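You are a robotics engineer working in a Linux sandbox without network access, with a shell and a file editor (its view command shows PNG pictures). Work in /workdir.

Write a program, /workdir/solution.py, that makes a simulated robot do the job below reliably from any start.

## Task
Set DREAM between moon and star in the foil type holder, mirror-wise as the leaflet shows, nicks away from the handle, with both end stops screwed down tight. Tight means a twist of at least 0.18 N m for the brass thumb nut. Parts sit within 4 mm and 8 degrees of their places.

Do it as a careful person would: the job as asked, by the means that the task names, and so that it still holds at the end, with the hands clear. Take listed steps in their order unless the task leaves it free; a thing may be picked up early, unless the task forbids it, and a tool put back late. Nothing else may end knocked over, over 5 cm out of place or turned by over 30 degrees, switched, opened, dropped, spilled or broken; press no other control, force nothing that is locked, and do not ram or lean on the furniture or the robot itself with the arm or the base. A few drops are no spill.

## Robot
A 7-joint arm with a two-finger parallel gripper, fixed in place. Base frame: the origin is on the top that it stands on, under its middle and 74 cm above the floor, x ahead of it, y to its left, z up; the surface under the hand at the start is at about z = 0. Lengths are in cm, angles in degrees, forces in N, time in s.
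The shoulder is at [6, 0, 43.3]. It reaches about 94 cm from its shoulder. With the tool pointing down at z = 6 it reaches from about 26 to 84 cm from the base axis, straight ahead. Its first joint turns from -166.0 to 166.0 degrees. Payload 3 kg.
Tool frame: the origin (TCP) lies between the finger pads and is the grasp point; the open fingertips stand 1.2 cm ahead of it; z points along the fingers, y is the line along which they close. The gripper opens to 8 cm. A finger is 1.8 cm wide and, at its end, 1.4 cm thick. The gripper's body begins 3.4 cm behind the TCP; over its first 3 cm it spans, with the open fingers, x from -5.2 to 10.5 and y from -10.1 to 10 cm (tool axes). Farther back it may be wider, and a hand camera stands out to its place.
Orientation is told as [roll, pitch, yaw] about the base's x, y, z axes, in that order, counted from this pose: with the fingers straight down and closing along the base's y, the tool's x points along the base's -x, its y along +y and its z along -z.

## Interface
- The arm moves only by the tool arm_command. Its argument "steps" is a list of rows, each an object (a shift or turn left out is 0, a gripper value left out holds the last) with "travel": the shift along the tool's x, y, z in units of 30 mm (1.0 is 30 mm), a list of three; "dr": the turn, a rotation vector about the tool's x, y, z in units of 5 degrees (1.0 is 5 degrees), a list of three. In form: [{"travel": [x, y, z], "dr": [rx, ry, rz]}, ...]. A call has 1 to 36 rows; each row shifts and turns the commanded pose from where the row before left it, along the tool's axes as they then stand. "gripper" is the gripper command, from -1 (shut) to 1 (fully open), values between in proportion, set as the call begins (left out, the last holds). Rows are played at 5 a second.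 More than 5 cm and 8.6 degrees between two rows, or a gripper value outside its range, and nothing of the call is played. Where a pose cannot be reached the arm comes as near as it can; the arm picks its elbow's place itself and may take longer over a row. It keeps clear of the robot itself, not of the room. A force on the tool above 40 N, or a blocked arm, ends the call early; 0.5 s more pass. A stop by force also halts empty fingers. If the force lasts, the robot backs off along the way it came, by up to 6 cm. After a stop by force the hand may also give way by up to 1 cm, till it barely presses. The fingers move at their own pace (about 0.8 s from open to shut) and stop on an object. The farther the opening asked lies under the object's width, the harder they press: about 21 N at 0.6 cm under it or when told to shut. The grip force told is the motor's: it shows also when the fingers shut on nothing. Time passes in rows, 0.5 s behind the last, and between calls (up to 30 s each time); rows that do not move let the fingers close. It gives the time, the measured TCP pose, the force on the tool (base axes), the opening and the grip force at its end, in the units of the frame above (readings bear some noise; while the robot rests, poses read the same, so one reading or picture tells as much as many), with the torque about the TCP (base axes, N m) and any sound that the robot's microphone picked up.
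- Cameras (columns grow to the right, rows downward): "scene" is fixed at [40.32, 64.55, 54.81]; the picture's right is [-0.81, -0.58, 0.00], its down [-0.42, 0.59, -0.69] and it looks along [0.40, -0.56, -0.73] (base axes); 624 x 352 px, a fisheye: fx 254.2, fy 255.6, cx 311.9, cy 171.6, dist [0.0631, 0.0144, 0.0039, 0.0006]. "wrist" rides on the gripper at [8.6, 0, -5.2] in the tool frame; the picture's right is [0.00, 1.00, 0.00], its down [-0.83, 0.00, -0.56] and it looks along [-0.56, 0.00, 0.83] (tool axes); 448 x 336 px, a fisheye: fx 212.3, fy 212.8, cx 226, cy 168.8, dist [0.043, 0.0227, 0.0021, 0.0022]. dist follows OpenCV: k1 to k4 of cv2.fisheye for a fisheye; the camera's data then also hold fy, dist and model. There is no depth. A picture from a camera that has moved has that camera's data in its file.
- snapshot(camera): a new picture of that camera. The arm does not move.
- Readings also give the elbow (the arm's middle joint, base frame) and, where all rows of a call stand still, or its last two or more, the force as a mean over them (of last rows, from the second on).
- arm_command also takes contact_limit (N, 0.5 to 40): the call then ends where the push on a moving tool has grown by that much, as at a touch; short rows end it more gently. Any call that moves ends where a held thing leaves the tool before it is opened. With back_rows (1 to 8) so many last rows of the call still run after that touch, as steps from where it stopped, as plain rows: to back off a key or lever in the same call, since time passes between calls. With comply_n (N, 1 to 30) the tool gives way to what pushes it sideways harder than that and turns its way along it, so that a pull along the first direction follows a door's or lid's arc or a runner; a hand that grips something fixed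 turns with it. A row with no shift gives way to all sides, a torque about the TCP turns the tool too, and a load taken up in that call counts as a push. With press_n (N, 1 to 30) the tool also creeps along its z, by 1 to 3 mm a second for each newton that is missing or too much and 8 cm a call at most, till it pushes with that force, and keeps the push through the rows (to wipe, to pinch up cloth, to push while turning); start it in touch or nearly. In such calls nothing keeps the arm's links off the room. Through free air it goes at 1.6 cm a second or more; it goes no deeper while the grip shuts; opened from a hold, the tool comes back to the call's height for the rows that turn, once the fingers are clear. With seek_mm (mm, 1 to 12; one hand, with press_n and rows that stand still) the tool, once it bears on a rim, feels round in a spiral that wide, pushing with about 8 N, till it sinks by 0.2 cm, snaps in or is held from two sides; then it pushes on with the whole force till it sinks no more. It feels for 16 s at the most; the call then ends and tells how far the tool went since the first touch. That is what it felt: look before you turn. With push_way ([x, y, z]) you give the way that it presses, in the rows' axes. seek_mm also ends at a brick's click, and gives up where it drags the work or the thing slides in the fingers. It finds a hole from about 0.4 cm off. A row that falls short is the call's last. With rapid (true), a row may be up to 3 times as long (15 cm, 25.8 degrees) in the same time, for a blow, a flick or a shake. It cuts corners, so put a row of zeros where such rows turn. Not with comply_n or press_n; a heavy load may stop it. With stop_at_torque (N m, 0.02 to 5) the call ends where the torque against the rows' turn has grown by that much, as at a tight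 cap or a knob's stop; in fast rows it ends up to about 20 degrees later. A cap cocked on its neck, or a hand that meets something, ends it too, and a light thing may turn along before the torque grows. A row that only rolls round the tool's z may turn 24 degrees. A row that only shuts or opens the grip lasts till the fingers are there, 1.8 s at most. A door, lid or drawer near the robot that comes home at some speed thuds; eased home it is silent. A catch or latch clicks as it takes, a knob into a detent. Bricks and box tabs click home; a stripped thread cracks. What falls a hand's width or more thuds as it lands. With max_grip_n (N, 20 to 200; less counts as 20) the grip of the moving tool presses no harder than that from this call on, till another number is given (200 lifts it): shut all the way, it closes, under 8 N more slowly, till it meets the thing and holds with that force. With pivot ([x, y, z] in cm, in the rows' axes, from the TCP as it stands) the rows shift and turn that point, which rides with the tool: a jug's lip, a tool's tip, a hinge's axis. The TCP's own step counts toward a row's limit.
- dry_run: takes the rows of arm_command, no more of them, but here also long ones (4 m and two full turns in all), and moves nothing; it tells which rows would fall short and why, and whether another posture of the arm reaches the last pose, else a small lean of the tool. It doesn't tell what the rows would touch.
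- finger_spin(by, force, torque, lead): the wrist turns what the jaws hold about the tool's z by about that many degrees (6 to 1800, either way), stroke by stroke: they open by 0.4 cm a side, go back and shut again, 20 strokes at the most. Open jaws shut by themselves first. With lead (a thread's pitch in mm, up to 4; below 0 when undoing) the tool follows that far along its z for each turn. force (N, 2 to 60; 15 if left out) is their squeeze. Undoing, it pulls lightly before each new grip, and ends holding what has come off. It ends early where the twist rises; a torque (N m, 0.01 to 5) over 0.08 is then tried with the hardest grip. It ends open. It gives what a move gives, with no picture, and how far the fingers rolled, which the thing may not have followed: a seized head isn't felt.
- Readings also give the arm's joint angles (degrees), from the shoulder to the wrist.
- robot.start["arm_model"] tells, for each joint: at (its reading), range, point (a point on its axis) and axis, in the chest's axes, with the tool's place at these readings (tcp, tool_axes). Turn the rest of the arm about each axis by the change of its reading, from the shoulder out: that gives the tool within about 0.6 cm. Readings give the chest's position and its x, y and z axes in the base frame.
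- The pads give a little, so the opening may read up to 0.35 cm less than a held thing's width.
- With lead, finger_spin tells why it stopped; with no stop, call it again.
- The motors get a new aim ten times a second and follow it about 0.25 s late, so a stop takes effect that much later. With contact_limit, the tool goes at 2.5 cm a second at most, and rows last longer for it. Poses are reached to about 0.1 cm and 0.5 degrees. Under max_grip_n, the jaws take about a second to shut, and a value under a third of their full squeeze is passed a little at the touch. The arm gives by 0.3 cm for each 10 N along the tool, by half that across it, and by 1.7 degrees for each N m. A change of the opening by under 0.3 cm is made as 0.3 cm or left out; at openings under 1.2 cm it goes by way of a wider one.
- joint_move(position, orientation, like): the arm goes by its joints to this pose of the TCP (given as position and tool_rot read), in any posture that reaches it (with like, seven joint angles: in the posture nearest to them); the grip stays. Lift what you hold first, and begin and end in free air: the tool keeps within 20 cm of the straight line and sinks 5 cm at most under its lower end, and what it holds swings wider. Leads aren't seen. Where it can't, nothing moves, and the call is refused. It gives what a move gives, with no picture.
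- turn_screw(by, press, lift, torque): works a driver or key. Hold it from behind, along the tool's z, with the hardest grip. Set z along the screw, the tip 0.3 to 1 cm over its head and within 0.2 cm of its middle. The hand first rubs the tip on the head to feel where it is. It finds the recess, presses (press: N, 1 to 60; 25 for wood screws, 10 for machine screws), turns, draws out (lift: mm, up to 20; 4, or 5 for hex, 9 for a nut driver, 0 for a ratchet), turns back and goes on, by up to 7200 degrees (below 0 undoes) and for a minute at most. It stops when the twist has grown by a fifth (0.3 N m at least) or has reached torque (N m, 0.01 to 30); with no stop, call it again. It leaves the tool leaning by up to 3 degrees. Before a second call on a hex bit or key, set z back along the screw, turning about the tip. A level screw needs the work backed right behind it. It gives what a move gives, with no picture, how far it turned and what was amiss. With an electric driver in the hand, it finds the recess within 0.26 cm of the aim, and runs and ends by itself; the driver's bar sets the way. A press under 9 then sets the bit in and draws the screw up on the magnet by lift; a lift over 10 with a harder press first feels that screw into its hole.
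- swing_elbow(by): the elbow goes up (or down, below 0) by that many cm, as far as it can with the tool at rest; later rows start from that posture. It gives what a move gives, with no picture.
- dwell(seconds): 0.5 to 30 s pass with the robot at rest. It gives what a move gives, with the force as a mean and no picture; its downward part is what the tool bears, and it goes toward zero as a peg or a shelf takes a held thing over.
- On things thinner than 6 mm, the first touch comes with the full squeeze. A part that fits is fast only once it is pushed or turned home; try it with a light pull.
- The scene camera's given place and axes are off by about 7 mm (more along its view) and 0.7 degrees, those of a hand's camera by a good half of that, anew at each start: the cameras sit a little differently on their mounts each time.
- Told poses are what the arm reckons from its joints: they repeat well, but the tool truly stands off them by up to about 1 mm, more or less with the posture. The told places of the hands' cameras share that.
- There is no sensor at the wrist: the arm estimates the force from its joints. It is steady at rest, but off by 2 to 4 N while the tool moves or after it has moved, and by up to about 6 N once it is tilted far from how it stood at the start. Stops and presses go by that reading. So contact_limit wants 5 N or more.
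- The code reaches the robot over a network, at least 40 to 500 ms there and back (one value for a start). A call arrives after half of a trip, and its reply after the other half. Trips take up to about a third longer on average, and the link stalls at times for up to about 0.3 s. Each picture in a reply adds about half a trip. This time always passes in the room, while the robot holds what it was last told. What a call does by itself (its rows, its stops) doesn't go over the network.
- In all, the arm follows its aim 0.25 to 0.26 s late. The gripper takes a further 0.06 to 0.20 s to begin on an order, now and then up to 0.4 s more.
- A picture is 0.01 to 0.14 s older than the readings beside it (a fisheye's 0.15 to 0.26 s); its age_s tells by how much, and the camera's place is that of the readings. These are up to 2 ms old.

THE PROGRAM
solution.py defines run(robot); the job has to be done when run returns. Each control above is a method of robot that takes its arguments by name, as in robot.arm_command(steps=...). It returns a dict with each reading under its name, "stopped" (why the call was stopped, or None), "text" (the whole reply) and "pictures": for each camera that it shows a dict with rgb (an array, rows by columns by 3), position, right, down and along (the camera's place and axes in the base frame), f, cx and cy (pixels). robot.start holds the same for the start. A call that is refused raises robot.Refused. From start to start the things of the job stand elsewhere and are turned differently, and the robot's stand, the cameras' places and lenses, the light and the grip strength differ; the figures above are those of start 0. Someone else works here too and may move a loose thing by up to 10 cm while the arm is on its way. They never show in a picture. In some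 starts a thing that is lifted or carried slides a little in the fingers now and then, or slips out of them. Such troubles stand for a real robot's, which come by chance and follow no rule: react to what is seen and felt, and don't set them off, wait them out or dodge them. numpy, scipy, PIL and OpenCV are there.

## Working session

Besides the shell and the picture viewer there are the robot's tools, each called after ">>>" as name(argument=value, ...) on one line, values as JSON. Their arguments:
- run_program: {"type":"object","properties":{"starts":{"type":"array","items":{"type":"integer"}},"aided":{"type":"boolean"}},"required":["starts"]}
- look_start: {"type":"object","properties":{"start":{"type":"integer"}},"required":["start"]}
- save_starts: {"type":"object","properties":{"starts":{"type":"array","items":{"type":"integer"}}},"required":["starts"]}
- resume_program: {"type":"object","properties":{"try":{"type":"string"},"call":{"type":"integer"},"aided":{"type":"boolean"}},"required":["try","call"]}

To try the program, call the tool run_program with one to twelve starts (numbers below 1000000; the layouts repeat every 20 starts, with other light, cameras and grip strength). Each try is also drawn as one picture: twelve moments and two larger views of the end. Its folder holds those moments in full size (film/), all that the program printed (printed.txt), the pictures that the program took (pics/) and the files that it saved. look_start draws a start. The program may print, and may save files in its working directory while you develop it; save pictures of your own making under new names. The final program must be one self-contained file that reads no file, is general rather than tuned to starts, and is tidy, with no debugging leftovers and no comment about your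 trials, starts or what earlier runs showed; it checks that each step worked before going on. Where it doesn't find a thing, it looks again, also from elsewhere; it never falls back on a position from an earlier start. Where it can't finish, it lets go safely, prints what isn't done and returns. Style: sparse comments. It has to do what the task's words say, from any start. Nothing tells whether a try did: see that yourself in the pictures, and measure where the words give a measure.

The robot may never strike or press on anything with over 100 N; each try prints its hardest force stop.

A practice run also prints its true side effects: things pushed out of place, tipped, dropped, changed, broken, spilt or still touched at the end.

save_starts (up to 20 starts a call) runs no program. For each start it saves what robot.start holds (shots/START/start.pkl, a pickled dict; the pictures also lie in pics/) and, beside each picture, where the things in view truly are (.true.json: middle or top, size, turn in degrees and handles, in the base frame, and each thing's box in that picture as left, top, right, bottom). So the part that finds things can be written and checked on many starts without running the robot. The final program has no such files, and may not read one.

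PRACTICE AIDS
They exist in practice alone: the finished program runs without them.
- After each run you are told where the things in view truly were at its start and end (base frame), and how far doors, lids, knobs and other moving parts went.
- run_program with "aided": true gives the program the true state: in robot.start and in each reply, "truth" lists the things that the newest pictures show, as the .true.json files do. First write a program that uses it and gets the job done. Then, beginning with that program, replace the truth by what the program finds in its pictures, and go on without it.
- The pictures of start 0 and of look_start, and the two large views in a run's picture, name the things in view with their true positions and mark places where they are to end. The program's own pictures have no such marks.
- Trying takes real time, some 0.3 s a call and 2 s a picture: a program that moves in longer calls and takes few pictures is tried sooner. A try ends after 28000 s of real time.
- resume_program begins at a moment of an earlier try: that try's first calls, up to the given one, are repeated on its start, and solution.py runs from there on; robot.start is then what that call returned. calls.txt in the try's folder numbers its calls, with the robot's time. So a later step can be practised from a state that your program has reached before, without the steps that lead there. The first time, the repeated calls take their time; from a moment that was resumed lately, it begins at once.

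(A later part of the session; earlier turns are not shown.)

```bash
cd /workdir && cat src/g_job.py src/dev.py
```

```text
# ---------------------------------------------------------------- the job

SHOWN = np.array([0.5, 0.5, 0.1, 0.1, 0.1, 5])
GAP = 0.04


def type_seats():
    """Both ends of the line are packed toward their stops, which leaves the slack to the R."""
    inner, seats, ends = STUD_X - HOLE_X - 3.2, {}, []
    for side, kinds in ((-1, LINE[:4]), (1, LINE[:4:-1])):
        edge = inner
        for kind in kinds:
            edge -= GAP + FACES[kind][0]
            seats[kind] = flat(side * (edge + FACES[kind][0] / 2), 0, FLOOR + 1)
        ends.append(side * edge)
    seats["R"] = flat(np.mean(ends), 0, FLOOR + 1)
    return seats


class Job:
    def __init__(self, robot):
        self.robot, self.arm, self.scene = robot, Arm(robot), Scene()
        self.held = self.grasp = None
        self.missed = []

    # ---- looking

    def room(self, *without):
        beyond = [box((-150, 150), (12, 80), (0, 30)).moved(t.T) for t in self.scene.all("leaflet")]
        return STAND + [TABLE] + beyond + self.scene.solids(self.held, *without)

    def snap(self):
        picture = self.robot.snapshot(camera="wrist")["pictures"]["wrist"]
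        view = View(picture, self.arm.T, self.arm.opening, self.scene.lens)
        view.scene = {t: t.solids for t in self.scene.things if t is not self.held}
        if self.scene.holder and not self.held:
            self.scene.mark_odd(view)
        return view

    def go(self, T, onward=()):
        load = apply(inv(self.grasp.T), self.held.shape.skin) if self.held else None
        return self.arm.travel(T, self.room(), load, onward)

    def look_at(self, target, distance, earlier=(), slope=15):
        solids, tries = self.room(), 0
        screens = STAND + [s for t in self.scene.all("leaflet") for s in t.solids]
        for T in viewpoints(target, distance, self.arm.T, earlier, slope):
            eye = (T @ MOUNT)[:3, 3]
            if tries < 6 and not any(s.hides(eye, target[None], 0.8)[0] for s in screens) \
                    and clearance(apply(T, np.vstack([HAND_POINTS, finger_points(8)])), solids) > 1.8:
                if self.go(T):
                    return self.snap()
                tries += 1
        return None

    def survey(self):
        arm = self.arm
        arm.grip(8)
        if not self.scene.things:
            arm.move(shifted(arm.T, Z * max(38 - arm.T[2, 3], 0)))
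        solids = self.room() if self.scene.things else STAND + [box((-200, 200), (-200, 200), (0, 30))]
        inner = [(b, 34, 38, roll, 0) for b, roll in ((0, 0), (30, 0), (60, 0), (90, 0), (112, -25))]
        outer = [(b, 55, 35, 0, 18) for b in (105, 75, 45, 25, 8)]
        views = []
        for *state, lean in inner + outer:
            if arm.travel(from_polar(np.r_[state, 0, 0]) @ pose(R=turn(Y * lean)), solids):
                views.append(self.snap())
        if not views:
            raise Trouble("the arm cannot look round")
        self.scene.take_in(views)

    def look_round(self, place):
        views = []
        for _ in range(2):
            view = self.look_at(np.r_[place[:2], 1.0], 28, views)
            views += [view] if view else []
        if views:
            self.scene.take_in(views)

    def inspect(self, part):
        earlier = [v for v in part.views if norm(v.eye - part.place) < 27]
        view = self.look_at(part.place, 14 if earlier else 17, earlier, 42 if earlier else 18)
        part.looks += 1 if view else 3
        for other in self.scene.things[:] if view else []:
            if norm(view.eye - other.place) < 27 and view.sees(other.place[None] + Z)[0]:
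                other.views.append(view)
                if other.kind in ("brass", "black"):
                    self.scene.identify(other)

    def inspect_all(self):
        while unknown := [p for p in self.scene.all("brass", "black") if p.looks < 5]:
            bearing = polar(self.arm.T)[0]
            self.inspect(min(unknown, key=lambda p: abs(polar(p.T)[0] - bearing)))

    def get_bearings(self):
        scene = self.scene
        for _ in range(2):
            if not scene.holder:
                self.survey()
        if not scene.holder:
            raise Trouble("the holder is not to be seen")
        for board in scene.all("board"):
            P = apply(board.T, lattice(10, 10, 2).reshape(-1, 3) + Z * 2)
            steep = [v.sees(P) & (unit(v.eye - P)[:, 2] > 0.65) for v in board.views]
            if np.any(steep, 0).mean() < 0.8:
                self.look_round(board.place)
        self.inspect_all()
        known = [t for t in scene.things if t.kind not in ("brass", "black", "leaflet")]
        for view in {v for t in known for v in t.views}:
            view.scene = {t: t.solids for t in scene.things}
        adjust(scene.lens, known)
        LOG('mount', offset(scene.lens.fix, np.eye(4)))  #D
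        for t in scene.things: LOG('  thing', t.kind, t.T)  #D

    def find(self, kind, near):
        """The loose part of that kind that lies nearest; looks round for it if none is known."""
        scene = self.scene
        places = self.missed[::-1] + [t.place for t in scene.all("board", "holder")]
        searches = [lambda place=place: self.look_round(place) for place in places]
        for search in [lambda: None, *searches[:len(self.missed)], self.survey, *searches]:
            search()
            self.inspect_all()
            loose = [p for p in scene.all(kind) if p.seat is None]
            if loose:
                return min(loose, key=lambda p: norm(p.place - near))
        raise Trouble(f"the {kind} is not to be found")

    def lose(self, part, place, why):
        if part in self.scene.things:
            self.scene.things.remove(part)
        self.missed = [*self.missed[-1:], np.array(place)]
        raise Trouble(f"the {part.kind} {why}")

    def pair_of_views(self):
        """A view from here and, where there is room, one from straight above the point under the fingers."""
        here, views = self.arm.aim, [self.snap()]
        for back in (7, 4):
            aside = shifted(here, -back * unit(here[:3, 0] * (1, 1, 0)) + Z * 0.5)
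            if hand_room(aside, self.arm.opening, self.room()) > 0.6 and self.arm.can_follow([aside]):
                self.arm.move(aside, rest=2)
                views.append(self.snap())
                self.arm.move(here)
                break
        return views

    def place_holder(self, views):
        """Measures the holder as the arm sees it in its present posture."""
        scene, holder = self.scene, self.scene.holder
        solids = scene.solids(holder, self.held)
        T, found = fit(holder.shape, holder.T, views, SHOWN, (8, 5, 3, 2, 2), solids)
        LOG('  holder', found, offset(T, holder.T))  #D
        if found < 0.3 or apart(T, holder.T)[0] > 0.7:
            return False
        scene.put(holder, T)
        return True

    # ---- taking up and setting down

    def fits_seat(self, part, grasp, seat):
        """Whether the part can be put on its seat with this grasp."""
        if grasp.down[2] > -0.5 or abs(grasp.lean) > (0 if part.kind == "nut" else 28):
            return False
        if part.kind == "nut":
            return grasp.T[2, 3] < 1.3
        tool = self.scene.holder.T @ seat @ grasp.T
        neighbours = [s for p in self.scene.parts if p.seat is not None for s in p.solids]
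        return (abs(grasp.closing[1]) > 0.5 and strain(tool) < 0.8
                and all(hand_room(shifted(tool, Z * up), grasp.width + 0.8, self.room(part)) > 0.2 for up in (0, 2, 4))
                and clearance(apply(tool, finger_points(grasp.width - 0.4)), neighbours) > -0.03)

    def plans(self, part, seat):
        """Grasps with their opening and way in; those that bring the part nearest to its seat come first."""
        solids, options = self.room(part), []
        for grasp in grasps(part):
            tool = part.T @ grasp.T
            rest = next(rests(part.kind, grasp), None)
            if strain(tool) < 1 and rest is not None:
                room = hand_room(tool, grasp.width + 0.8, solids)
                if room > 0.1:
                    direct = self.fits_seat(part, grasp, seat)
                    cost = grasp.cost + strain(tool) + effort(self.arm.T, tool) / 3 + 12 * max(0.3 - room, 0)
                    if direct and part.kind == "stop":
                        cost -= 0.7 * grasp.T[0, 0]
                    options.append((cost + 4 * (not direct) + 7 * (1 - rest[2, 2]), grasp))
        for _, grasp in sorted(options, key=lambda o: o[0]):
            way = way_in(part, part.T, grasp, solids, 0.25) or way_in(part, part.T, grasp, solids, 0.1)
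            if way:
                yield grasp, *way

    def take(self, part, seat):
        arm = self.arm
        for grasp, opening, way in itertools.islice(self.plans(part, seat), 14):
            tool = part.T @ grasp.T
            LOG('take', part.kind, part.T, 'close', grasp.closing, 'lean', grasp.lean, grasp.T[:3, 3], opening)  #D
            if self.go(shifted(tool, way * HOVER), [tool]):
                break
        else:
            raise Trouble(f"the {part.kind} is out of the hand's reach")
        arm.grip(opening)
        before = part.T
        exact = part.kind in ("nut", "stop") and self.fits_seat(part, grasp, seat)
        views = self.pair_of_views() if exact else [self.snap()]
        if not self.scene.confirm(part, views, SHOWN * (1, 1, len(views) - 0.7, 1, 1, 1)):
            self.lose(part, part.place, "is no longer where it was")
        tool = part.T @ grasp.T
        if apart(before, part.T)[0] > 0.8 or hand_room(tool, opening, self.room(part)) < -0.1:
            raise Trouble(f"the {part.kind} has shifted")
        arm.move(shifted(tool, way * 3))
        if not arm.move(tool, contact_limit=9):
            arm.move(shifted(tool, way * HOVER))
            self.lose(part, part.place, "could not be reached")
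        arm.settle(tool, 0.06)
        arm.grip(0)
        at = inv(part.T) @ arm.T
        grasp.T = pose(at[:3, 3] + grasp.closing * (grasp.closing @ (grasp.T - at)[:3, 3]), grasp.T[:3, :3])
        if abs(arm.opening - grasp.width + 0.1) > 0.4:
            arm.grip(opening)
            arm.move(shifted(tool, way * HOVER))
            self.lose(part, part.place, "is not between the fingers")
        self.held, self.grasp = part, grasp
        if not arm.follow([shifted(arm.aim, Z * 0.25), shifted(tool, way * HOVER)], step=1.5):
            raise Trouble(f"the {part.kind} did not come up")

    def check_hold(self, view):
        """Measures how the part sits in the fingers; gives how far it has slid."""
        part, R = self.held, view.tool[:3, :3]
        before = view.tool @ inv(self.grasp.T)
        frame = np.kron(np.eye(2), R)
        results = []
        for slack, reach in (((0.2, 0.03, 0.03, 0.3, 0.5, 0.5), (4, 3, 2, 2)), ((0.6, 0.05, 0.6, 1, 12, 1), (14, 10, 7, 4, 3, 2))):
            results.append(fit(part.shape, before, [view], frame / np.square(slack) @ frame.T, reach))
        T, found = results[1] if results[1][1] > results[0][1] + 0.08 else results[0]
        LOG('  hold', results[0][1], results[1][1], *[offset(inv(view.tool) @ r[0], inv(self.grasp.T)) for r in results])  #D
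        self.grasp.T = inv(T) @ view.tool
        view.load = [s.moved(T) for s in part.shape.solids]
        return found > 0.3

    def let_go(self, way=Z, play=0.9):
        arm, part = self.arm, self.held
        part.T = arm.T @ inv(self.grasp.T)
        arm.grip(min(self.grasp.width + play, 8))
        self.held = None
        arm.move(shifted(arm.aim, way * HOVER), step=1.5, rest=2)

    def free_spots(self):
        holder = self.scene.holder
        P = apply(holder.T, lattice(28, 20, 2).reshape(-1, 3)) * (1, 1, 0)
        room = np.min([s.distance(P + Z * z) for s in self.room() if s is not TABLE for z in (0.5, 8)], 0)
        radius = norm((P - SHOULDER)[:, :2], axis=1)
        merit = np.minimum(room, 12) - 0.15 * norm(P - holder.place, axis=1) - 0.5 * np.maximum(np.abs(radius - 47) - 7, 0)
        merit[room < 5] = -np.inf
        for _ in range(3):
            if np.isfinite(merit.max()):
                spot = P[merit.argmax()]
                merit[norm(P - spot, axis=1) < 9] = -np.inf
                yield spot

    def set_down(self, seat):
        """Puts the held part on a free spot, as upright as the grasp allows, to take it anew."""
        arm, part, grasp, solids = self.arm, self.held, self.grasp, self.room()
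        options = []
        for rest, (rank, spot), yaw, tip in itertools.product(
                rests(part.kind, grasp), enumerate(self.free_spots()), range(0, 360, 20), (0, 6, -6, 12, -12)):
            T = resting(part.kind, *spot[:2], turn(Z * yaw) @ turn(Y * tip) @ rest, 0.04)
            tool = T @ grasp.T
            cost = 7 * (1 - rest[2, 2]) + rank + abs(tip) / 5 + effort(arm.T, tool) + 2 * strain(tool) + abs(polar(tool)[4]) / 30
            options.append((cost, T, resting(part.kind, *spot[:2], turn(Z * yaw) @ rest, 0)))
        ways = ((T, lying, way_in(part, T, grasp, solids, 0.1)) for _, T, lying in sorted(options, key=lambda o: o[0]))
        for T, lying, (opening, way) in itertools.islice((w for w in ways if w[2]), 10):
            tool = T @ grasp.T
            LOG('set down', T)  #D
            if self.go(shifted(tool, way * HOVER), [tool]):
                self.check_hold(self.snap())
                T = shifted(tool, Z * 0) @ inv(grasp.T)
                tool = resting(part.kind, *T[:2, 3], T[:3, :3], 0.03) @ grasp.T
                arm.move(shifted(tool, way * 1.5))
                arm.move(tool, step=0.3, contact_limit=7)
                self.let_go(way, opening - grasp.width)
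                part.T, part.slack = pose(np.r_[part.place[:2], lying[2, 3]], lying[:3, :3]), FLAT
                if not self.scene.confirm(part, [self.snap()], FLAT):
                    self.lose(part, part.place, "did not stay as it was set down")
                return
        raise Trouble(f"there is no place to set the {part.kind} down")

    # ---- fitting the parts

    def bring_over(self, seat, height):
        """Carries the held part over its seat and measures both there; False if the grasp will not do."""
        holder = self.scene.holder
        tool = holder.T @ seat @ self.grasp.T
        if not self.go(shifted(tool, Z * height), [tool]):
            return False
        views = self.pair_of_views() if self.held.kind in ("nut", "stop") else [self.snap()]
        if not self.check_hold(views[0]):
            return False
        for view in views[1:]:
            view.load = [s.moved(view.tool @ inv(self.grasp.T)) for s in self.held.shape.solids]
        if not self.place_holder(views):
            raise Trouble("the holder has moved")
        return True

    def set_type(self, part, seat):
        arm = self.arm
        if not self.bring_over(seat, 3.6):
            return False
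        H = self.scene.holder.T
        tool = shifted(H @ seat @ self.grasp.T, Z * 0.04)
        aside = H[:3, 0] * (0 if part.kind == "R" else -0.3 * np.sign(seat[0, 3] - 2))
        arm.move(shifted(tool, aside + Z * 2.6), rest=1)
        arm.settle(shifted(tool, aside + Z * 2.6), 0.05)
        if not arm.follow([shifted(tool, aside + Z * 0.08), shifted(tool, Z * 0.06), tool], step=0.5, contact_limit=8):
            LOG('  blocked', offset(arm.T, tool))  #D
            if arm.T[2, 3] > tool[2, 3] + 0.2:
                arm.move(shifted(tool, Z * 3.6))
                return False
        arm.settle(tool, 0.05)
        self.let_go()
        return True

    def set_stop(self, part, seat):
        arm = self.arm
        if not self.bring_over(seat, 3.6):
            return False
        tool = shifted(self.scene.holder.T @ seat @ self.grasp.T, Z * 0.04)
        over = shifted(tool, Z * (STUD_TOP - PLATE_TOP + 0.15))
        arm.move(over, rest=1)
        arm.settle(over, 0.025)
        if not arm.move(shifted(arm.aim, tool[:3, 3] - over[:3, 3]), step=0.2, contact_limit=7, rest=2):
            LOG('  blocked', offset(arm.T, tool))  #D
        self.check_hold(self.snap())
        self.let_go()
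        return True

    def set_nut(self, part, seat):
        arm, holder = self.arm, self.scene.holder
        solids = self.room()
        turns = [seat @ flat(0, 0, 0, a) for a in range(0, 360, 15)]
        seat = min(turns, key=lambda S: abs(polar(holder.T @ S @ self.grasp.T)[3] + 45) / 100
                   - 5 * min(hand_room(holder.T @ S @ self.grasp.T, 3.4, solids), 0.4))
        if not self.bring_over(seat, 3.6):
            return False
        tool = holder.T @ seat @ self.grasp.T
        over = shifted(tool, Z * (STUD_TOP - PLATE_TOP - FOOT + 0.2))
        arm.move(over, rest=1)
        arm.settle(over, 0.025)
        LOG('NUT OVER', _CALLS[0], tool)
        arm.move(shifted(arm.aim, Z * -0.7), step=0.1, contact_limit=6, rest=2)
        self.snap()
        for _ in range(6):
            r = self.robot.finger_spin(by=1800, torque=0.25, lead=0.8)
            arm.note(r, True)
            LOG(r['text'] if _ == 0 else EXTRA(r), r['stopped'], arm.T, r['time_s'])
            self.snap()
            if arm.T[2, 3] < tool[2, 3] + 0.1: break
        self.let_go()
        return True

    def fit_part(self, kind, seat):
        setter = {"stop": self.set_stop, "nut": self.set_nut}.get(kind, self.set_type)
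        for _ in range(7):
            try:
                if not self.held:
                    self.take(self.find(kind, (self.scene.holder.T @ seat)[:3, 3]), seat)
                part = self.held
                if self.fits_seat(part, self.grasp, seat) and setter(part, seat):
                    part.seat = inv(self.scene.holder.T) @ part.T
                    view = self.snap()
                    self.place_holder([view])
                    self.scene.confirm(part, [view], FLAT)
                    part.seat = inv(self.scene.holder.T) @ part.T
                    LOG('SEATED', kind, offset(part.seat, seat), self.arm.reply['time_s'])  #D
                    return
                self.set_down(seat)
            except Trouble as trouble:
                LOG('TROUBLE', trouble)  #D
                if self.held and self.arm.opening < self.grasp.width - 0.5:
                    self.scene.things.remove(self.held)
                    self.missed.append(self.arm.T[:3, 3])
                    self.held = None
                    self.arm.grip(5)
        raise Trouble(f"the {kind} could not be fitted")

    def work(self):
        self.get_bearings()
        for yaw in (0, 180):
            self.fit_part("stop", flat(0, 0, 0, yaw) @ flat(STUD_X - HOLE_X, 0, PLATE_TOP + 1.3))
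        for yaw in (180, 0):
            self.fit_part("nut", flat(0, 0, 0, yaw) @ flat(STUD_X, 0, PLATE_TOP + FOOT + 1))
        for kind, seat in type_seats().items():
            self.fit_part(kind, seat)


def run(robot):
    robot = Spy(robot)  #D
    job = Job(robot)
    try:
        job.work()
    except Trouble as trouble:
        print(trouble)


import time as _time, pickle as _pickle
_LOGF = None
_CALLS = [0]
def LOG(*a):
    global _LOGF
    if _LOGF is None: _LOGF = open('log.txt', 'w', buffering=1)
    def f(v):
        if isinstance(v, np.ndarray):
            if v.shape == (4, 4): return f'<{f(v[:3, 3])} yaw {heading(v[:3, 0]):.1f} up {f(v[:3, 2])}>'
            return str(np.round(v, 2).tolist()).replace(' ', '')
        if isinstance(v, (float, np.floating)): return f'{v:.2f}'
        return str(v)
    print(f'{_CALLS[0]}|{_time.process_time():.0f}', *[f(v) for v in a if not (v is None or (isinstance(v, (str, dict)) and not v))], file=_LOGF)
def EXTRA(r):
    known = ('stopped', 'text', 'time_s', 'position', 'tool_rot', 'contact_force', 'torque', 'gripper_width', 'grip_force', 'joint angles', 'elbow', "joints allow a turn about the tool's z of", 'chest position', 'chest axes', 'truth', 'pictures', 'mean force')
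    return {k: v for k, v in r.items() if k not in known}
class Spy:
    def __init__(s, r):
        s._r = r; s.start = r.start; s.Refused = r.Refused; s.last = r.start; s.truth = {}; s.f = open('shots.pkl', 'wb'); s.see(r.start)
    def see(s, d):
        for t in d.get('truth') or []:
            if 'yaw' in t and 'size' in t and 'centre' in t: s.truth[t['name'], round(t['centre'][0]), round(t['centre'][1])] = t
    def __getattr__(s, n):
        def call(**k):
            _CALLS[0] += 1
            d = getattr(s._r, n)(**k)
            s.see(d)
            if 'position' in d: s.last = d
            if n == 'snapshot':
                c = dict(list(d['pictures'].values())[0]); c['rgb'] = cv2.imencode('.png', c['rgb'])[1]
                _pickle.dump(dict(call=_CALLS[0], pic=c, truth=d.get('truth'), tag=s.__dict__.get('tag'), **{k: s.last[k] for k in ('position', 'tool_rot', 'gripper_width', 'joint angles', 'time_s')}), s.f); s.f.flush()
            return d
        return call
```

```bash
cd /workdir && cat src/b_view.py
```

```text
# ---------------------------------------------------------------- pictures and edge fitting

def nudged(T, step):
    """T shifted and turned along the axes of the frame that it is given in."""
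    return pose(T[:3, 3] + step[:3], turn(step[3:]) @ T[:3, :3])


def offset(T, origin):
    return np.r_[T[:3, 3] - origin[:3, 3], turn_of(T[:3, :3] @ origin[:3, :3].T)]


def sample(image, uv):
    shape = uv.shape[:-1]
    uv = uv.reshape(-1, 2)
    count = len(uv)
    padded = np.zeros((-(-max(count, 1) // 256) * 256, 2), np.float32)
    padded[:count] = uv
    out = cv2.remap(image, padded.reshape(-1, 256, 2), None, cv2.INTER_LINEAR, borderMode=cv2.BORDER_REPLICATE)
    return out.reshape(len(padded), *image.shape[2:])[:count].reshape(*shape, *image.shape[2:])


class Lens:
    """What the hand camera's pictures share: how it truly sits on its mount, and the tint of the bench."""

    def __init__(self):
        self.fix = np.eye(4)
        self.wood = self.fingers = None

    def learn(self, views):
        tints = np.vstack([v.tint[:200:3, 40:-40:3].reshape(-1, 3) for v in views])
        counts, levels = np.histogram(tints[:, 0], np.arange(0.1, 1.0, 0.01))
        level = levels[ndimage.gaussian_filter1d(counts.astype(float), 2).argmax()]
        self.wood = np.median(tints[np.abs(tints[:, 0] - level) < 0.05], 0)
        self.fingers = copy.copy(views[0])
        self.fingers.tone, self.fingers.robot = np.median([v.tone for v in views], 0), []


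class View:
    def __init__(self, picture, tool, opening, lens):
        self.lens, self.tool = lens, tool
        self.told = pose(picture["position"], np.column_stack([picture[k] for k in ("right", "down", "along")]))
        self.focal = np.array([picture["f"], picture.get("fy", picture["f"])])
        self.middle = np.array([picture["cx"], picture["cy"]]) - 0.5
        self.bend = np.r_[1, picture["dist"]][::-1]
        self.rgb = np.asarray(picture["rgb"])
        self.tone = np.log(self.rgb.astype(np.float32) + 12)
        soft = cv2.GaussianBlur(self.tone, (0, 0), 0.8)
        self.tint = soft @ np.float32([[1, -0.5, 0], [0, 1, 1], [-1, -0.5, 0]])
        self.odd = None
        self.robot = [s.moved(tool) for s in fingers(opening) + HAND[:1]] + STAND
        self.load = []
        self.scene = {}

    def others(self, thing):
        return [s for t, solids in self.scene.items() if t is not thing for s in solids]

    @property
    def camera(self):
        return self.told @ self.lens.fix

    @property
    def eye(self):
        return self.camera[:3, 3]

    @property
    def warmth(self):
        """Red over blue, against the bench: brass is above 0, steel about -0.35, felt about -0.6."""
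        return self.tint[..., 0] - self.lens.wood[0]

    def pixels(self, Q):
        r = np.hypot(Q[..., 0], Q[..., 1]) + 1e-9
        t = np.arctan2(r, Q[..., 2])
        return self.middle + self.focal * Q[..., :2] * (t * np.polyval(self.bend, t * t) / r)[..., None]

    def project(self, P):
        return self.pixels(apply(inv(self.camera), P))

    def rays(self, uv):
        q = (uv - self.middle) / self.focal
        angles = np.linspace(0, 1.4, 200)
        t = np.interp(norm(q, axis=-1), angles * np.polyval(self.bend, angles ** 2), angles)[..., None]
        return np.concatenate([unit(q) * np.sin(t), np.cos(t)], -1) @ self.camera[:3, :3].T

    def frames(self, uv, rim=3):
        size = np.array(self.rgb.shape[1::-1])
        return ((uv > rim) & (uv < size - 1 - rim)).all(-1) & (norm((uv - self.middle) / self.focal, axis=-1) < 1.1)

    def sees(self, P, solids=(), grow=0.15):
        seen = self.frames(self.project(P))
        eye = self.eye
        if seen.any():
            centre = P[seen].mean(0)
            radius = norm(P[seen] - centre, axis=1).max()
            way = centre - eye
            for s in [*self.robot, *self.load, *solids]:
                d = s.T[:3, 3] - eye
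                miss = norm(d - way * np.clip(d @ way / (way @ way), 0, 1))
                if miss < radius + norm(s.half + grow):
                    seen[seen] = ~s.hides(eye, P[seen], grow)
        return seen


BRIGHTER, WARMER = np.ones(3) / 3, X - Z


class Shape:
    """A body made of solids, with points along its edges and along its marks (outline, height, facing)."""

    def __init__(self, solids, marks=(), step=0.2, plain=(), channel=BRIGHTER):
        self.solids, self.step, self.plain, self.channel = [*solids, *plain], step, plain, channel
        self.marks = [self.traced(*mark) for mark in marks]
        P, D = map(np.vstack, zip(np.zeros((2, 0, 3)), *[self.borders(s) for s in solids]))
        u = unit(np.cross(D, np.where(np.abs(D[:, 2:]) > 0.9, X, Z)))
        v = np.cross(D, u)
        filled = sum(self.distance(P + 0.02 * (np.cos(a) * u + np.sin(a) * v)) < 0
                     for a in np.radians(np.arange(22.5, 360, 45)))
        self.P, self.D = P[filled % 4 > 0], D[filled % 4 > 0]
        self.skin = np.vstack([s.surface(max(0.5, step)) for s in self.solids])
        self.hull = np.vstack([self.skin] + [points for points, _, _ in self.marks])

    def distance(self, P):
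        return np.min([s.distance(P) for s in self.solids], 0)

    def ticks(self, half):
        n = max(1, int(round((2 * half - 0.2) / self.step)))
        return ((np.arange(n) + 0.5) / n * 2 - 1)[:, None] * max(half - 0.1, 0)

    def traced(self, outline, height, facing):
        """Points round an outline that has the brighter (or warmer) side on its left."""
        corners = np.c_[outline, np.broadcast_to(height, len(outline))][[*range(len(outline)), 0]]
        run = np.r_[0, np.cumsum(norm(np.diff(corners, axis=0), axis=1))]
        at = np.linspace(0, run[-1], max(16, int(run[-1] / self.step)), endpoint=False) + 0.03
        side = np.searchsorted(run, at) - 1
        D = unit(np.diff(corners, axis=0))[side]
        return corners[side] + D * (at - run[side])[:, None], D * facing, facing

    def borders(self, s):
        P, D = [], []
        if s.round:
            a = np.linspace(0, 2 * np.pi, max(12, int(2 * np.pi * s.half[0] / self.step)), endpoint=False)[:, None]
            for end in (-1, 1):
                P.append((np.cos(a) * X + np.sin(a) * Y + end * Z) * s.half)
                D.append(np.cos(a) * Y - np.sin(a) * X)
        else:
            for k, i, j in itertools.product(range(3), (-1, 1), (-1, 1)):
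                way, u, v = np.roll(np.eye(3), -k, 0)
                P.append(self.ticks(s.half[k]) * way + (i * u + j * v) * s.half)
                D.append(np.tile(way, (len(P[-1]), 1)))
        return apply(s.T, np.vstack(P)), np.vstack(D) @ s.T[:3, :3].T

    def edges(self, T, eye):
        """Points and directions of the edges that show from eye with the body at T, and which are marks."""
        eye = apply(inv(T), eye)
        P, D = [self.P], [self.D]
        for s in self.solids:
            e = s.local(eye)
            if s.round and s not in self.plain and np.hypot(*e[:2]) > s.half[0] * 1.2:
                for side in (-1, 1):
                    a = np.arctan2(e[1], e[0]) + side * np.arccos(s.half[0] / np.hypot(*e[:2]))
                    heights = np.linspace(-0.8, 0.8, max(2, int(s.half[2] * 8)))[:, None]
                    P.append(apply(s.T, (np.cos(a) * X + np.sin(a) * Y + heights * Z) * s.half))
                    D.append(np.tile(s.T[:3, 2], (len(heights), 1)))
        bare = sum(map(len, P))
        for points, ways, facing in self.marks:
            if facing * unit(eye - points[0])[2] > 0.2:
                P.append(points)
                D.append(ways)
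        P, D = np.vstack(P), np.vstack(D)
        near = P + 0.03 * unit(eye - P)
        shown = ~np.any([s.hides(eye, near, -0.004) for s in self.solids], 0)
        return apply(T, P[shown]), D[shown] @ T[:3, :3].T, np.flatnonzero(shown) >= bare


class Fingertips:
    """The edges of the wide open black fingertips as the hand camera sees them."""
    step, channel = 0.1, BRIGHTER
    LINES = np.array([[(0.88, 4.05, 0.97), (0.88, 4.72, 0.97)], [(0.88, 4.875, 0.8), (0.88, 4.875, -0.25)],
                      [(-0.8, 3.98, 0.63), (-0.4, 3.9, 1.0)]])

    def edges(self, T, eye):
        lines = np.vstack([self.LINES[:, ::-1], self.LINES * (1, -1, 1)])
        P = np.vstack([np.linspace(a, b, 6) for a, b in lines])
        D = np.repeat(unit(lines[:, 0] - lines[:, 1]), 6, 0)
        return apply(T, P), D @ T[:3, :3].T, np.ones(len(P), bool)


def edge_errors(view, shape, T, reach, solids=()):
    """How far the picture's edges lie from the body's, in pixels, and how that changes with its and the camera's pose."""
    P, D, marked = shape.edges(T, view.eye)
    seen = view.sees(P, solids)
    P, D, marked = P[seen], D[seen], marked[seen]
    C = view.camera
    Q = apply(inv(C), P)
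    uv = view.pixels(Q)
    slopes = np.stack([(view.pixels(Q + 0.01 * axis) - uv) * 100 for axis in (X, Y, Z)], -1)
    along = np.einsum("nij,nj->ni", slopes, D @ C[:3, :3])
    share = np.minimum(norm(along, axis=1) * shape.step / 2.5, 1)
    along = unit(along)
    across = along[:, ::-1] * (1, -1)
    span = np.arange(-np.ceil(reach) - 1.5, np.ceil(reach) + 1.6, 0.5)
    spots = uv[:, None, None] + across[:, None, None] * span[:, None, None] + along[:, None, None] * [[-1.2], [0], [1.2]]
    profile = sample(view.tone, spots).mean(2)
    change = profile[:, 3:] - profile[:, :-3]
    light = change.mean(-1)
    contrast = np.sqrt(light ** 2 + 2 * ((change - light[..., None]) ** 2).sum(-1))
    contrast[marked] = np.maximum(change[marked] @ shape.channel, 0)
    share[marked] *= 2
    span = (span[3:] + span[:-3]) / 2
    peaks = (contrast[:, 1:-1] >= contrast[:, :-2]) & (contrast[:, 1:-1] > contrast[:, 2:])
    merit = peaks * contrast[:, 1:-1] * np.exp(-(span[1:-1] / reach) ** 2)
    n, best = np.arange(len(P)), merit.argmax(1) + 1
    a, b, c = (contrast[n, best + k] for k in (-1, 0, 1))
    error = span[best] + np.clip(0.25 * (c - a) / (2 * b - a - c + 1e-6), -0.25, 0.25)
    sure = np.clip((b - 0.025) / 0.1, 0, 1) * (merit.max(1, initial=0) > 0)
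    g = np.einsum("ni,nij->nj", across, slopes)
    by_camera = -np.hstack([g, np.radians(np.cross(Q, g))])
    g = g @ C[:3, :3].T
    by_body = np.hstack([g, np.radians(np.cross(P - T[:3, 3], g))])
    return error, sure, share, by_body, by_camera


FLAT = np.array([1, 1, 0.004, 0.02, 0.02, 15])
LOOSE = np.array([1, 1, 0.3, 6, 6, 15])
WOBBLE = np.diag(1 / np.square([0.04, 0.04, 0.04, 0.1, 0.1, 0.1]))
MOUNT_PLAY = np.array([0.3, 0.3, 0.4, 0.5, 0.5, 0.5])


def normal_equations(error, w, J, by_camera):
    """Least squares terms for one picture, allowing for the arm's small error of place."""
    B = J.T * w @ by_camera
    K = B @ inv(by_camera.T * w @ by_camera + WOBBLE)
    return J.T * w @ J - K @ B.T, (J.T - K @ by_camera.T) @ (w * error)


def fit(shape, T, views, slack=FLAT, reach=(6, 4, 3, 2, 2), solids=(), origin=None):
    """Moves a body onto the edges in the views; gives its pose and the share of its edges that are found."""
    origin = T if origin is None else origin
    prior = np.diag(1 / np.square(slack)) if np.ndim(slack) == 1 else slack
    for r in reach:
        A, b, found, total = prior.copy(), -prior @ offset(T, origin), 0.0, 3.0
        for view in views:
            error, sure, share, J, by_camera = edge_errors(view, shape, T, r, solids)
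            H, g = normal_equations(error, sure * share / (1 + (error / (0.3 * r)) ** 2), J, by_camera)
            A, b = A + H, b + g
            found, total = found + (sure * share) @ np.exp(-error ** 2 / 2), total + share.sum()
        T = nudged(T, np.linalg.solve(A, b))
    return T, float(found / total)


def adjust(lens, things, reach=(3, 2, 2)):
    """Refines the camera's mount together with the poses of the things, each in its own views."""
    origins = [t.T for t in things]
    prior = 1 / np.square(np.concatenate([MOUNT_PLAY] + [t.slack for t in things]))
    views = list(dict.fromkeys(v for t in things for v in t.views))
    for r in reach:
        A = np.diag(prior)
        b = -prior * np.concatenate([offset(lens.fix, np.eye(4))] + [offset(t.T, o) for t, o in zip(things, origins)])
        error, sure, _, _, J = edge_errors(lens.fingers, Fingertips(), lens.fingers.tool, 2 * r)
        w = sure / (1 + (error / (0.6 * r)) ** 2)
        A[:6, :6] += J.T * w @ J
        b[:6] += J.T @ (w * error)
        for view in views:
            terms = []
            for i, t in enumerate(things, 1):
                if view in t.views:
                    error, sure, share, by_body, by_camera = edge_errors(view, t.shape, t.T, r, view.others(t))
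                    J = np.zeros((len(error), len(prior)))
                    J[:, :6], J[:, 6 * i:6 * i + 6] = by_camera, by_body
                    terms.append((error, sure * share / (1 + (error / (0.3 * r)) ** 2), J, by_camera))
            H, g = normal_equations(*map(np.concatenate, zip(*terms)))
            A, b = A + H, b + g
        steps = np.linalg.solve(A, b).reshape(-1, 6)
        lens.fix = nudged(lens.fix, steps[0])
        for t, step in zip(things, steps[1:]):
            t.T = nudged(t.T, step)
```

```bash
cd /workdir && cat src/e_scene.py
```

```text
# ---------------------------------------------------------------- finding things

CELL = 0.5
GRID = lattice(85, 57, CELL) + (20, 27, 0)


def step_at(values, level, width):
    return np.clip((values - level) / width, -1, 1)


def mosaic(views, height, layer, solids=()):
    """The mean of a layer of the views over the bench at that height, and where it was seen."""
    P = (GRID + np.multiply.outer(height, Z)).reshape(-1, 3)
    total, weight = 0.0, np.zeros(len(P))
    for view in views:
        d = view.eye - P
        far = norm(d, axis=1)
        w = np.clip(d[:, 2] / far - 0.52, 0, 0.2) / far ** 2
        w[w > 0] *= view.sees(P[w > 0], solids, 0.4)
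        image = np.atleast_3d(layer(view)).astype(np.float32)
        values = np.zeros((len(P), image.shape[2]))
        values[w > 0] = sample(image, view.project(P[w > 0]))
        total, weight = total + values * w[:, None], weight + w
    mean = (total / (weight[:, None] + 3e-6)).reshape(*GRID.shape[:2], -1)
    return np.float32(mean.transpose(2, 0, 1)), weight.reshape(GRID.shape[:2]) > 2e-5


def best_places(layers, yaws, count):
    """Poses at which weighted rectangles agree best with maps of the bench."""
    P = lattice(*[max(np.abs([r[:2] for _, rects in layers for r in rects]).max() * 1.3, 18)] * 2, CELL)
    best, best_yaw = np.full(GRID.shape[:2], -np.inf), np.zeros(GRID.shape[:2])
    for yaw in yaws:
        x, y, _ = (P @ turn(Z * yaw)).transpose(2, 0, 1)
        kernels = [sum(w * ((x > xs[0]) & (x < xs[1]) & (y > ys[0]) & (y < ys[1])) for xs, ys, w in rects)
                   for _, rects in layers]
        score = sum(cv2.filter2D(image, -1, np.float32(kernel), borderType=cv2.BORDER_CONSTANT)
                    for (image, _), kernel in zip(layers, kernels)) / np.abs(kernels).sum()
        best_yaw[score > best] = yaw
        best = np.maximum(best, score)
    for _ in range(count):
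        at = np.unravel_index(best.argmax(), best.shape)
        yield best[at], flat(*GRID[at], best_yaw[at])
        best[norm(GRID - GRID[at], axis=-1) < 18] = -np.inf


def find_boards(views):
    (felt,), _ = mosaic(views, BOARD_TOP, lambda v: step_at(-v.warmth, 0.4, 0.08))
    rects = [((-10.6, 10.6), (-11.1, 11.1), 2.5), ((-12, 12), (-12.5, 12.5), -1.5)]
    for score, T in best_places([(felt, rects)], range(0, 90, 3), 3):
        T, found = max((fit(SHAPES["board"], T @ flat(0, 0, 0, yaw), views, reach=(10, 6, 4, 3)) for yaw in (0, 90)),
                       key=lambda result: result[1])
        LOG('board?', score, found, T)  #D
        if score > 0.3 and found > 0.2:
            yield Thing("board", T, views)


def find_holder(views):
    def layer(v):
        steel = step_at(-np.abs(v.warmth + 0.36), -0.12, 0.05)
        return np.dstack([steel, step_at(v.lens.wood[1] - v.tint[..., 1], 0.2, 0.06)])

    (steel, red), _ = mosaic(views, 1.6, layer)
    layers = [(steel, [((-14.4, 14.4), (-3.2, 3.2), 2), ((-16, 16), (-5.2, 5.2), -1)]),
              (red, [((-1.1, 1.1), (5.2, 10.6), 12), ((-3, 3), (4, 12.5), -2)])]
    for score, T in best_places(layers, range(0, 360, 4), 1):
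        T, found = fit(SHAPES["holder"], T, views, reach=(10, 6, 4, 3))
        LOG('holder?', score, found, T)  #D
        if score > 0.5:
            yield Thing("holder", T, views)


def find_leaflet(views):
    layers = []
    for z in (0.5, 5, 10):
        (paper,), _ = mosaic(views, z, lambda v: step_at(-np.abs(v.warmth + 0.2), -0.14, 0.04))
        y = z * 0.51 - 9.65
        layers.append((paper, [((-21, 21), (y, y + 8), 2), ((-25, 25), (y - 4, y + 8), -1)] if z < 1 else
                       [((-21, 21), (y, y + 2), 1)]))
    for score, T in best_places(layers, range(0, 360, 4), 1):
        T, found = fit(SHAPES["leaflet"], T, views, reach=(16, 14, 12, 10, 8, 6, 4, 3))
        LOG('leaflet?', score, found, T)  #D
        if score > 0.4:
            yield Thing("leaflet", T, views)


def face_guesses(view, centre):
    """Kinds and poses of upright type whose face looks like what the view shows round centre."""
    P = lattice(2.65, 2.65, 0.1) + centre
    patch = sample(view.tone, view.project(P))[..., :2].mean(-1)
    windows = np.lib.stride_tricks.sliding_window_view(patch - patch.mean(), (31, 31)).reshape(-1, 961)
    spread = windows ** 2 @ FACE_MASKS.T - (windows @ FACE_MASKS.T) ** 2 / FACE_MASKS.sum(1)
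    scores = windows @ FACE_PATTERNS.T / np.sqrt(np.maximum(spread, 0) + 0.2)
    spots, taken = P[15:-15, 15:-15].reshape(-1, 3), []
    for i in np.argsort(-scores.max(0)):
        kind, yaw = FACE_LABELS[i]
        if scores[:, i].max() < max(0.55, scores.max() - 0.15) or len(taken) > 5:
            break
        if all(k != kind or abs(wrap(y - yaw)) > 30 for k, y in taken):
            taken.append((kind, yaw))
            yield kind, flat(*(spots[scores[:, i].argmax()] - Z * FACE_Z), yaw)


def side_match(T, P, normal, pattern, views, solids):
    """For one side of a body: its correlation with a pattern, the texture left over, and how well it was seen."""
    P, normal = apply(T, P), T[:3, :3] @ normal
    total, weight = np.zeros(2), 0.0
    for view in views:
        d = view.eye - P.mean(0)
        seen = view.sees(P, solids, 0.05) if unit(d) @ normal > 0.25 else np.zeros(1)
        if seen.mean() > 0.4:
            tones = sample(view.tone, view.project(P[seen]) + lattice(2, 2, 1).reshape(-1, 1, 3)[..., :2])[..., 1]
            tones -= tones.mean(1, keepdims=True)
            likeness = unit(tones) @ unit(pattern[seen] - pattern[seen].mean())
            w = seen.mean() * (unit(d) @ normal * 20 / norm(d)) ** 2
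            total += w * np.array([likeness.max(), (tones.std(1) * np.sqrt(1 - np.maximum(likeness, 0) ** 2)).min()])
            weight += w
    return (*(total / (weight + 1e-6)), min(weight / 0.25, 1))


def face_match(kind, T, views, solids=()):
    P = lattice(FACES[kind][0] / 2 - 0.1, 1.12, 0.1).reshape(-1, 3) + Z * FACE_Z
    return side_match(T, P, Z, face_picture(kind, P), views, solids)


def type_match(kind, T, views, solids):
    """Above 0 where glyph, nick and bare sides show as they should."""
    likeness, _, seen = face_match(kind, T, views, solids)
    merit = 1.5 * seen * (likeness - 0.55)
    for normal, side in ((-Y, X), (Y, X), (X, Y), (-X, Y), (-Z, X)):
        P = (lattice(0.75, 0.75, 0.09).reshape(-1, 3) + Z) @ [side, np.cross(normal, side), normal]
        P = P * SHAPES[kind].solids[0].half
        nicked = normal[1] < 0
        likeness, texture, seen = side_match(T, P, normal, nicked * -np.exp(-((P[:, 2] - NICK_Z) / 0.14) ** 2), views, solids)
        merit += seen * (0.3 * nicked * (likeness - 0.4) - np.clip(1.5 * (texture - 0.07), 0, 0.4))
    return merit


def outline_match(shape, T, views, solids):
    """How well the body covers what stands out from the ground round it, from 0 to 1."""
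    body = [s.moved(T) for s in shape.solids]
    half = norm(shape.skin, axis=1).max() + 0.8
    both = either = 0.0
    for view in views:
        d = T[:3, 3] - view.eye
        side = unit(np.cross(d, X + 0.3 * Y))
        P = T[:3, 3] + lattice(half, half, half / 16).reshape(-1, 3) @ [side, unit(np.cross(d, side)), d]
        ends = view.eye + 1.6 * (P - view.eye)
        inside, near = (np.any([s.hides(view.eye, ends, grow) for s in body], 0) for grow in (0, 0.9))
        counts = near & view.sees(P)
        for s in solids:
            counts &= ~s.hides(view.eye, ends if norm(s.half) < 5 else P, 0.15)
        odd, inside = sample(view.odd, view.project(P[counts])), inside[counts]
        both += np.maximum(odd, 0) @ inside / (d @ d)
        either += (np.abs(odd) @ inside + np.maximum(odd, 0) @ ~inside + 5) / (d @ d)
    return both / either


class Scene:
    def __init__(self):
        self.lens = Lens()
        self.things = []

    def all(self, *kinds):
        return [t for t in self.things if t.kind in kinds]

    @property
    def holder(self):
        return next(iter(self.all("holder")), None)

    @property
    def parts(self):
        return [t for t in self.things if t.kind not in ("holder", "board", "leaflet")]

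    def solids(self, *without, near=None):
        solids = [s for t in self.things if t not in without for s in t.solids]
        return solids if near is None else [s for s in solids if s.distance(near) < 9]

    def ground(self, P):
        """Height of the bench, board or holder under the points."""
        height = np.zeros(np.shape(P)[:-1])
        for t in self.all("board", "holder"):
            for s in t.solids[:2]:
                over = (np.abs(s.local(P)[..., :2]) < s.half[:2]).all(-1)
                height = np.maximum(height, over * round(s.T[2, 3] + s.half[2], 1))
        return height

    def mark_odd(self, view):
        """Marks each pixel from -1 (bare bench, felt or holder) over 0 (can't tell) to 1 (something lies there)."""
        rows, columns = view.tone.shape[:2]
        uv = np.dstack(np.meshgrid(np.arange(0.5, columns, 2), np.arange(0.5, rows, 2))).reshape(-1, 2)
        rays, eye = view.rays(uv), view.eye
        ends, top = (eye + rays * (eye[2] - z) / np.maximum(-rays[:, 2:], 0.1) for z in (0, BOARD_TOP))

        def spread(mask):
            return np.kron(mask.reshape(rows // 2, -1), np.ones((2, 2), bool))

        def covered(kind, grow):
            hits = [s.hides(eye, ends, grow) for t in self.all(kind) for s in t.solids if s.half.min() > -grow]
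            return spread(np.any(hits + [np.zeros(len(ends), bool)], 0))

        warmth, light = view.warmth, view.tint[..., 2]
        open_ = spread(view.sees(ends, grow=0.3) & (rays[:, 2] < -0.2)) & ~covered("leaflet", 0.8)
        wood = open_ & (np.abs(warmth) < 0.08)
        light = light - (np.median(light[wood]) if wood.sum() > 500 else np.percentile(light, 90))
        odd = np.maximum(step_at(warmth, 0.15, 0.08), np.minimum(step_at(-light, 0.35, 0.15), step_at(-warmth, 0.08, 0.08)))
        odd = np.maximum(odd, np.minimum(step_at(-light, 0.55, 0.2), 0))
        for board in self.all("board"):
            outside = spread((np.abs(board.solids[0].local(top)) - board.solids[0].half)[:, :2].max(1) + 0.88)
            flank, felt = spread(board.solids[0].hides(eye, ends, 0.01 * norm(eye - board.place))), outside < -0.3
            odd[flank] = np.minimum(odd[flank], 0)
            odd[outside < 0.3] = np.maximum(step_at(warmth, 0.18, 0.08), 0)[outside < 0.3]
            if (felt & open_).sum() > 100:
                level = min(np.percentile(warmth[felt & open_], 35), -0.45)
                odd[felt] = step_at(warmth, (level - 0.33) / 2, 0.07)[felt]
        rim, steel = covered("holder", 0.3), covered("holder", -0.2)
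        odd[rim] = np.maximum(step_at(warmth, 0.18, 0.08), 0)[rim]
        odd[steel] = np.maximum(step_at(warmth, -0.14, 0.08), np.minimum(step_at(-light, 0.7, 0.25), 0))[steel]
        odd[rim & (view.tint[..., 1] < view.lens.wood[1] - 0.15)] = 0
        view.odd = np.float32(odd * open_)

    def take_in(self, views):
        """Brings what is known of the things in line with fresh views."""
        if self.lens.wood is None:
            self.lens.learn(views)
        for kind, find, count in (("board", find_boards, 2), ("holder", find_holder, 1), ("leaflet", find_leaflet, 1)):
            lost = [t for t in self.all(kind) if not self.still_there(t, views)]
            if lost or len(self.all(kind)) < count:
                for new in find(views):
                    kept = [t for t in self.all(kind) if t not in lost]
                    if lost and all(norm(t.place - new.place) > 15 for t in kept):
                        old = min(lost, key=lambda t: norm(t.place - new.place))
                        lost.remove(old)
                        old.views = new.views
                        self.put(old, new.T)
                    elif len(kept + lost) < count and all(norm(t.place - new.place) > 15 for t in kept):
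                        self.things.append(new)
        if not self.parts:
            adjust(self.lens, self.all("board", "holder"), (9, 7, 5, 4, 3, 2))
        for view in views:
            self.mark_odd(view)
        self.find_spots(views)

    def put(self, thing, T):
        thing.T = T
        if thing is self.holder:
            for part in self.parts:
                if part.seat is not None:
                    part.T = T @ part.seat

    def still_there(self, thing, views):
        P = apply(thing.T, thing.shape.P)
        views = [v for v in views if v.sees(P).mean() > 0.5 and norm(v.eye - thing.place) < 60]
        if not views:
            return True
        T, found = fit(thing.shape, thing.T, views, reach=(4, 2), solids=self.solids(thing))
        return found > 0.3 and apart(T, thing.T)[0] < 0.5

    def find_spots(self, views):
        """Drops the parts that are gone, and adds what stands out from the ground as a part of unknown kind."""
        ground = self.ground(GRID)
        (odd, warm), seen = mosaic(views, ground + 1, lambda v: np.dstack([v.odd, (v.odd > 0) * step_at(v.warmth, -0.22, 0.1)]))
        odd, warm = (cv2.blur(image, (3, 3)) for image in (odd, warm))
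        for part in self.parts:
            near = norm(GRID - part.place * (1, 1, 0), axis=-1) < 0.8
            if part.seat is None and near.any() and seen[near].all() and odd[near].max() < -0.3:
                self.things.remove(part)
        score = odd - 2 * np.maximum(cv2.blur(odd, (25, 25)), 0)
        kit = [s.distance(GRID) for t in self.all("board", "holder") for s in t.solids[:1]]
        score[np.min(kit + [np.full(score.shape, 99)], 0) > 24] = -1
        for leaflet in self.all("leaflet"):
            score[apply(inv(leaflet.T), GRID)[..., 1] > 6] = -1
        for part in self.parts:
            score[np.min([s.distance(GRID + Z * s.T[2, 3]) for s in part.solids], 0) < 0.9] = -1
        while score.max() > 0.2:
            at = np.unravel_index(score.argmax(), score.shape)
            kind, radius = ("brass", 1.7) if warm[at] > -0.1 else ("black", 4.2)
            mass, centre = np.maximum(score, 0) * ((warm > -0.1) == (kind == "brass")), GRID[at]
            for _ in range(3):
                near = norm(GRID - centre, axis=-1) < radius
                centre = mass[near] @ GRID[near] / mass[near].sum()
            if mass[near].sum() > (1.5 if kind == "brass" else 8):
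                self.things.append(Thing(kind, pose(centre + Z * (self.ground(centre) + 1.2)), views))
                score[(norm(GRID - centre, axis=-1) < radius + 0.6) & ((warm <= -0.1) | (kind == "brass"))] = -1
            score[norm(GRID - GRID[at], axis=-1) < 1.1] = -1

    def guesses(self, part, views):
        """Kinds and rough poses that a part might have."""
        around = part.place + lattice(1, 1, 1).reshape(-1, 3)
        cells = lattice(6, 6, 0.25)[:, :, None] + part.place * (1, 1, 0) + np.arange(0, 9, 0.25)[:, None] * Z
        odd = np.mean([sample(cv2.blur(v.odd, (5, 5)), v.project(cells)) for v in views], 0)
        for ground in np.unique(self.ground(around)):
            dark = part.kind in ("black", "stop")
            if not dark:
                upper = max(views, key=lambda v: unit(v.eye - part.place)[2] ** 2 / norm(v.eye - part.place))
                yield from face_guesses(upper, np.r_[part.place[:2], ground + 1 + FACE_Z])
            for kind in ["stop"] if dark else ["nut", "brass"]:
                shifts = lattice(*[1.8 if dark else 1] * 2, 0.25).reshape(-1, 1, 3)
                for rest in RESTS[kind]:
                    span = 90 if kind == "brass" else 1 if kind == "nut" and rest[0] != 90 else 360
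                    options = []
                    for yaw in range(0, span, 15):
                        T = resting(kind, *part.place[:2], turn(Z * yaw) @ turn(rest), ground)
                        at = np.rint((apply(T, SHAPES[kind].skin[::3]) + shifts - cells[0, 0, 0]) * 4).astype(int)
                        x, y, z = np.clip(at, 0, np.array(odd.shape) - 1).transpose(2, 0, 1)
                        inside = odd[y, x, z].mean(1) - 0.03 * norm(shifts[:, 0], axis=1)
                        options.append((inside.max(), shifted(T, shifts[inside.argmax(), 0])))
                    for _, T in sorted(options, key=lambda o: -o[0])[:8 if dark else 16]:
                        yield kind, T

    def rate(self, kind, T, views, solids, slack=FLAT):
        """Fits a guess to the views; gives its merit, kind and pose."""
        T, found = fit(SHAPES[kind], T, views, slack, (6, 4, 3, 2), solids)
        merit = found + outline_match(SHAPES[kind], T, views, solids)
        if kind in FACES:
            merit += type_match(kind, T, views, solids)
        return merit, kind, T

    def near_views(self, part, solids, count=3):
        P = apply(part.T, part.shape.skin[::4])
        P = P[P[:, 2] > part.place[2]]
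        shares = {v: v.sees(P, solids, 0).mean() for v in part.views if v.odd is not None}
        views = sorted((v for v in shares if shares[v] > 0.5), key=lambda v: norm(v.eye - part.place) / shares[v])
        return views[:count]

    def identify(self, part):
        """Works out a part's kind and pose from its views; gives whether that is sure."""
        solids = self.solids(part, *self.all("black"), near=part.place)
        views = self.near_views(part, solids)
        if not views:
            return False
        rated = sorted((self.rate(kind, T, views, solids) for kind, T in self.guesses(part, views)), key=lambda r: -r[0])
        _, kind, T = rated[0]
        if kind == "brass":
            known = [t.kind for t in self.things if t is not part]
            ground = T[2, 3] - 1.15
            rated = [r for r in rated if r[1] != "brass"]
            rated += [self.rate(k, resting(k, *T[:2, 3], T[:3, :3] @ R, ground), views, solids)
                      for k in LINE if k not in known for R in CUBE_TURNS]
            rated.sort(key=lambda r: -r[0])
        tilted = max((self.rate(k, T, views, solids, LOOSE) for _, k, T in rated[:4]), key=lambda r: r[0])
        leans = tilted[0] > rated[0][0] + 0.08
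        merit, kind, T = tilted if leans else rated[0]

        def differs(k, U):
            return k != kind or (angle(U[:3, 2], T[:3, 2]) if k == "nut" else apart(U, T)[1]) > 30

        rival = max([m for m, k, U in rated if differs(k, U)], default=0)
        LOG('  id', part.place, kind, merit, rival, leans, T, [round(norm(v.eye - part.place)) for v in views])  #D
        part.guess = merit, kind, T, LOOSE if leans else FLAT  #D
        part.rival = rival  #D
        close = [v.eye - part.place for v in views if norm(v.eye - part.place) < 27]
        spread = max([angle(a, b) for a in close for b in close], default=-1)
        tilt = angle(T[:3, 2], Z)
        if merit < 0.85 and part.looks:
            self.things.remove(part)
        elif (merit > 1.25 and merit > rival + 0.1 and spread >= (0 if tilt < 3 else 35) and (tilt < 135 or len(close) > 2)
              or merit > 1.05 and part.looks > 3 and kind != "brass"):
            part.kind, part.T, part.views, part.slack = kind, T, views, LOOSE if leans else FLAT
            return True
        return False

    def confirm(self, part, views, slack):
        """Refines a part's pose in fresh views; False if it is not there."""
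        solids = self.solids(part, near=part.place)
        T, _ = fit(part.shape, part.T, views, slack, (10, 7), solids)
        merit, _, T = max((self.rate(part.kind, U, views, solids, slack) for U in (part.T, T)), key=lambda r: r[0])
        LOG('  confirm', part.kind, merit, offset(T, part.T))  #D
        if merit > 1.0:
            part.T = T
        return merit > 1.0
```

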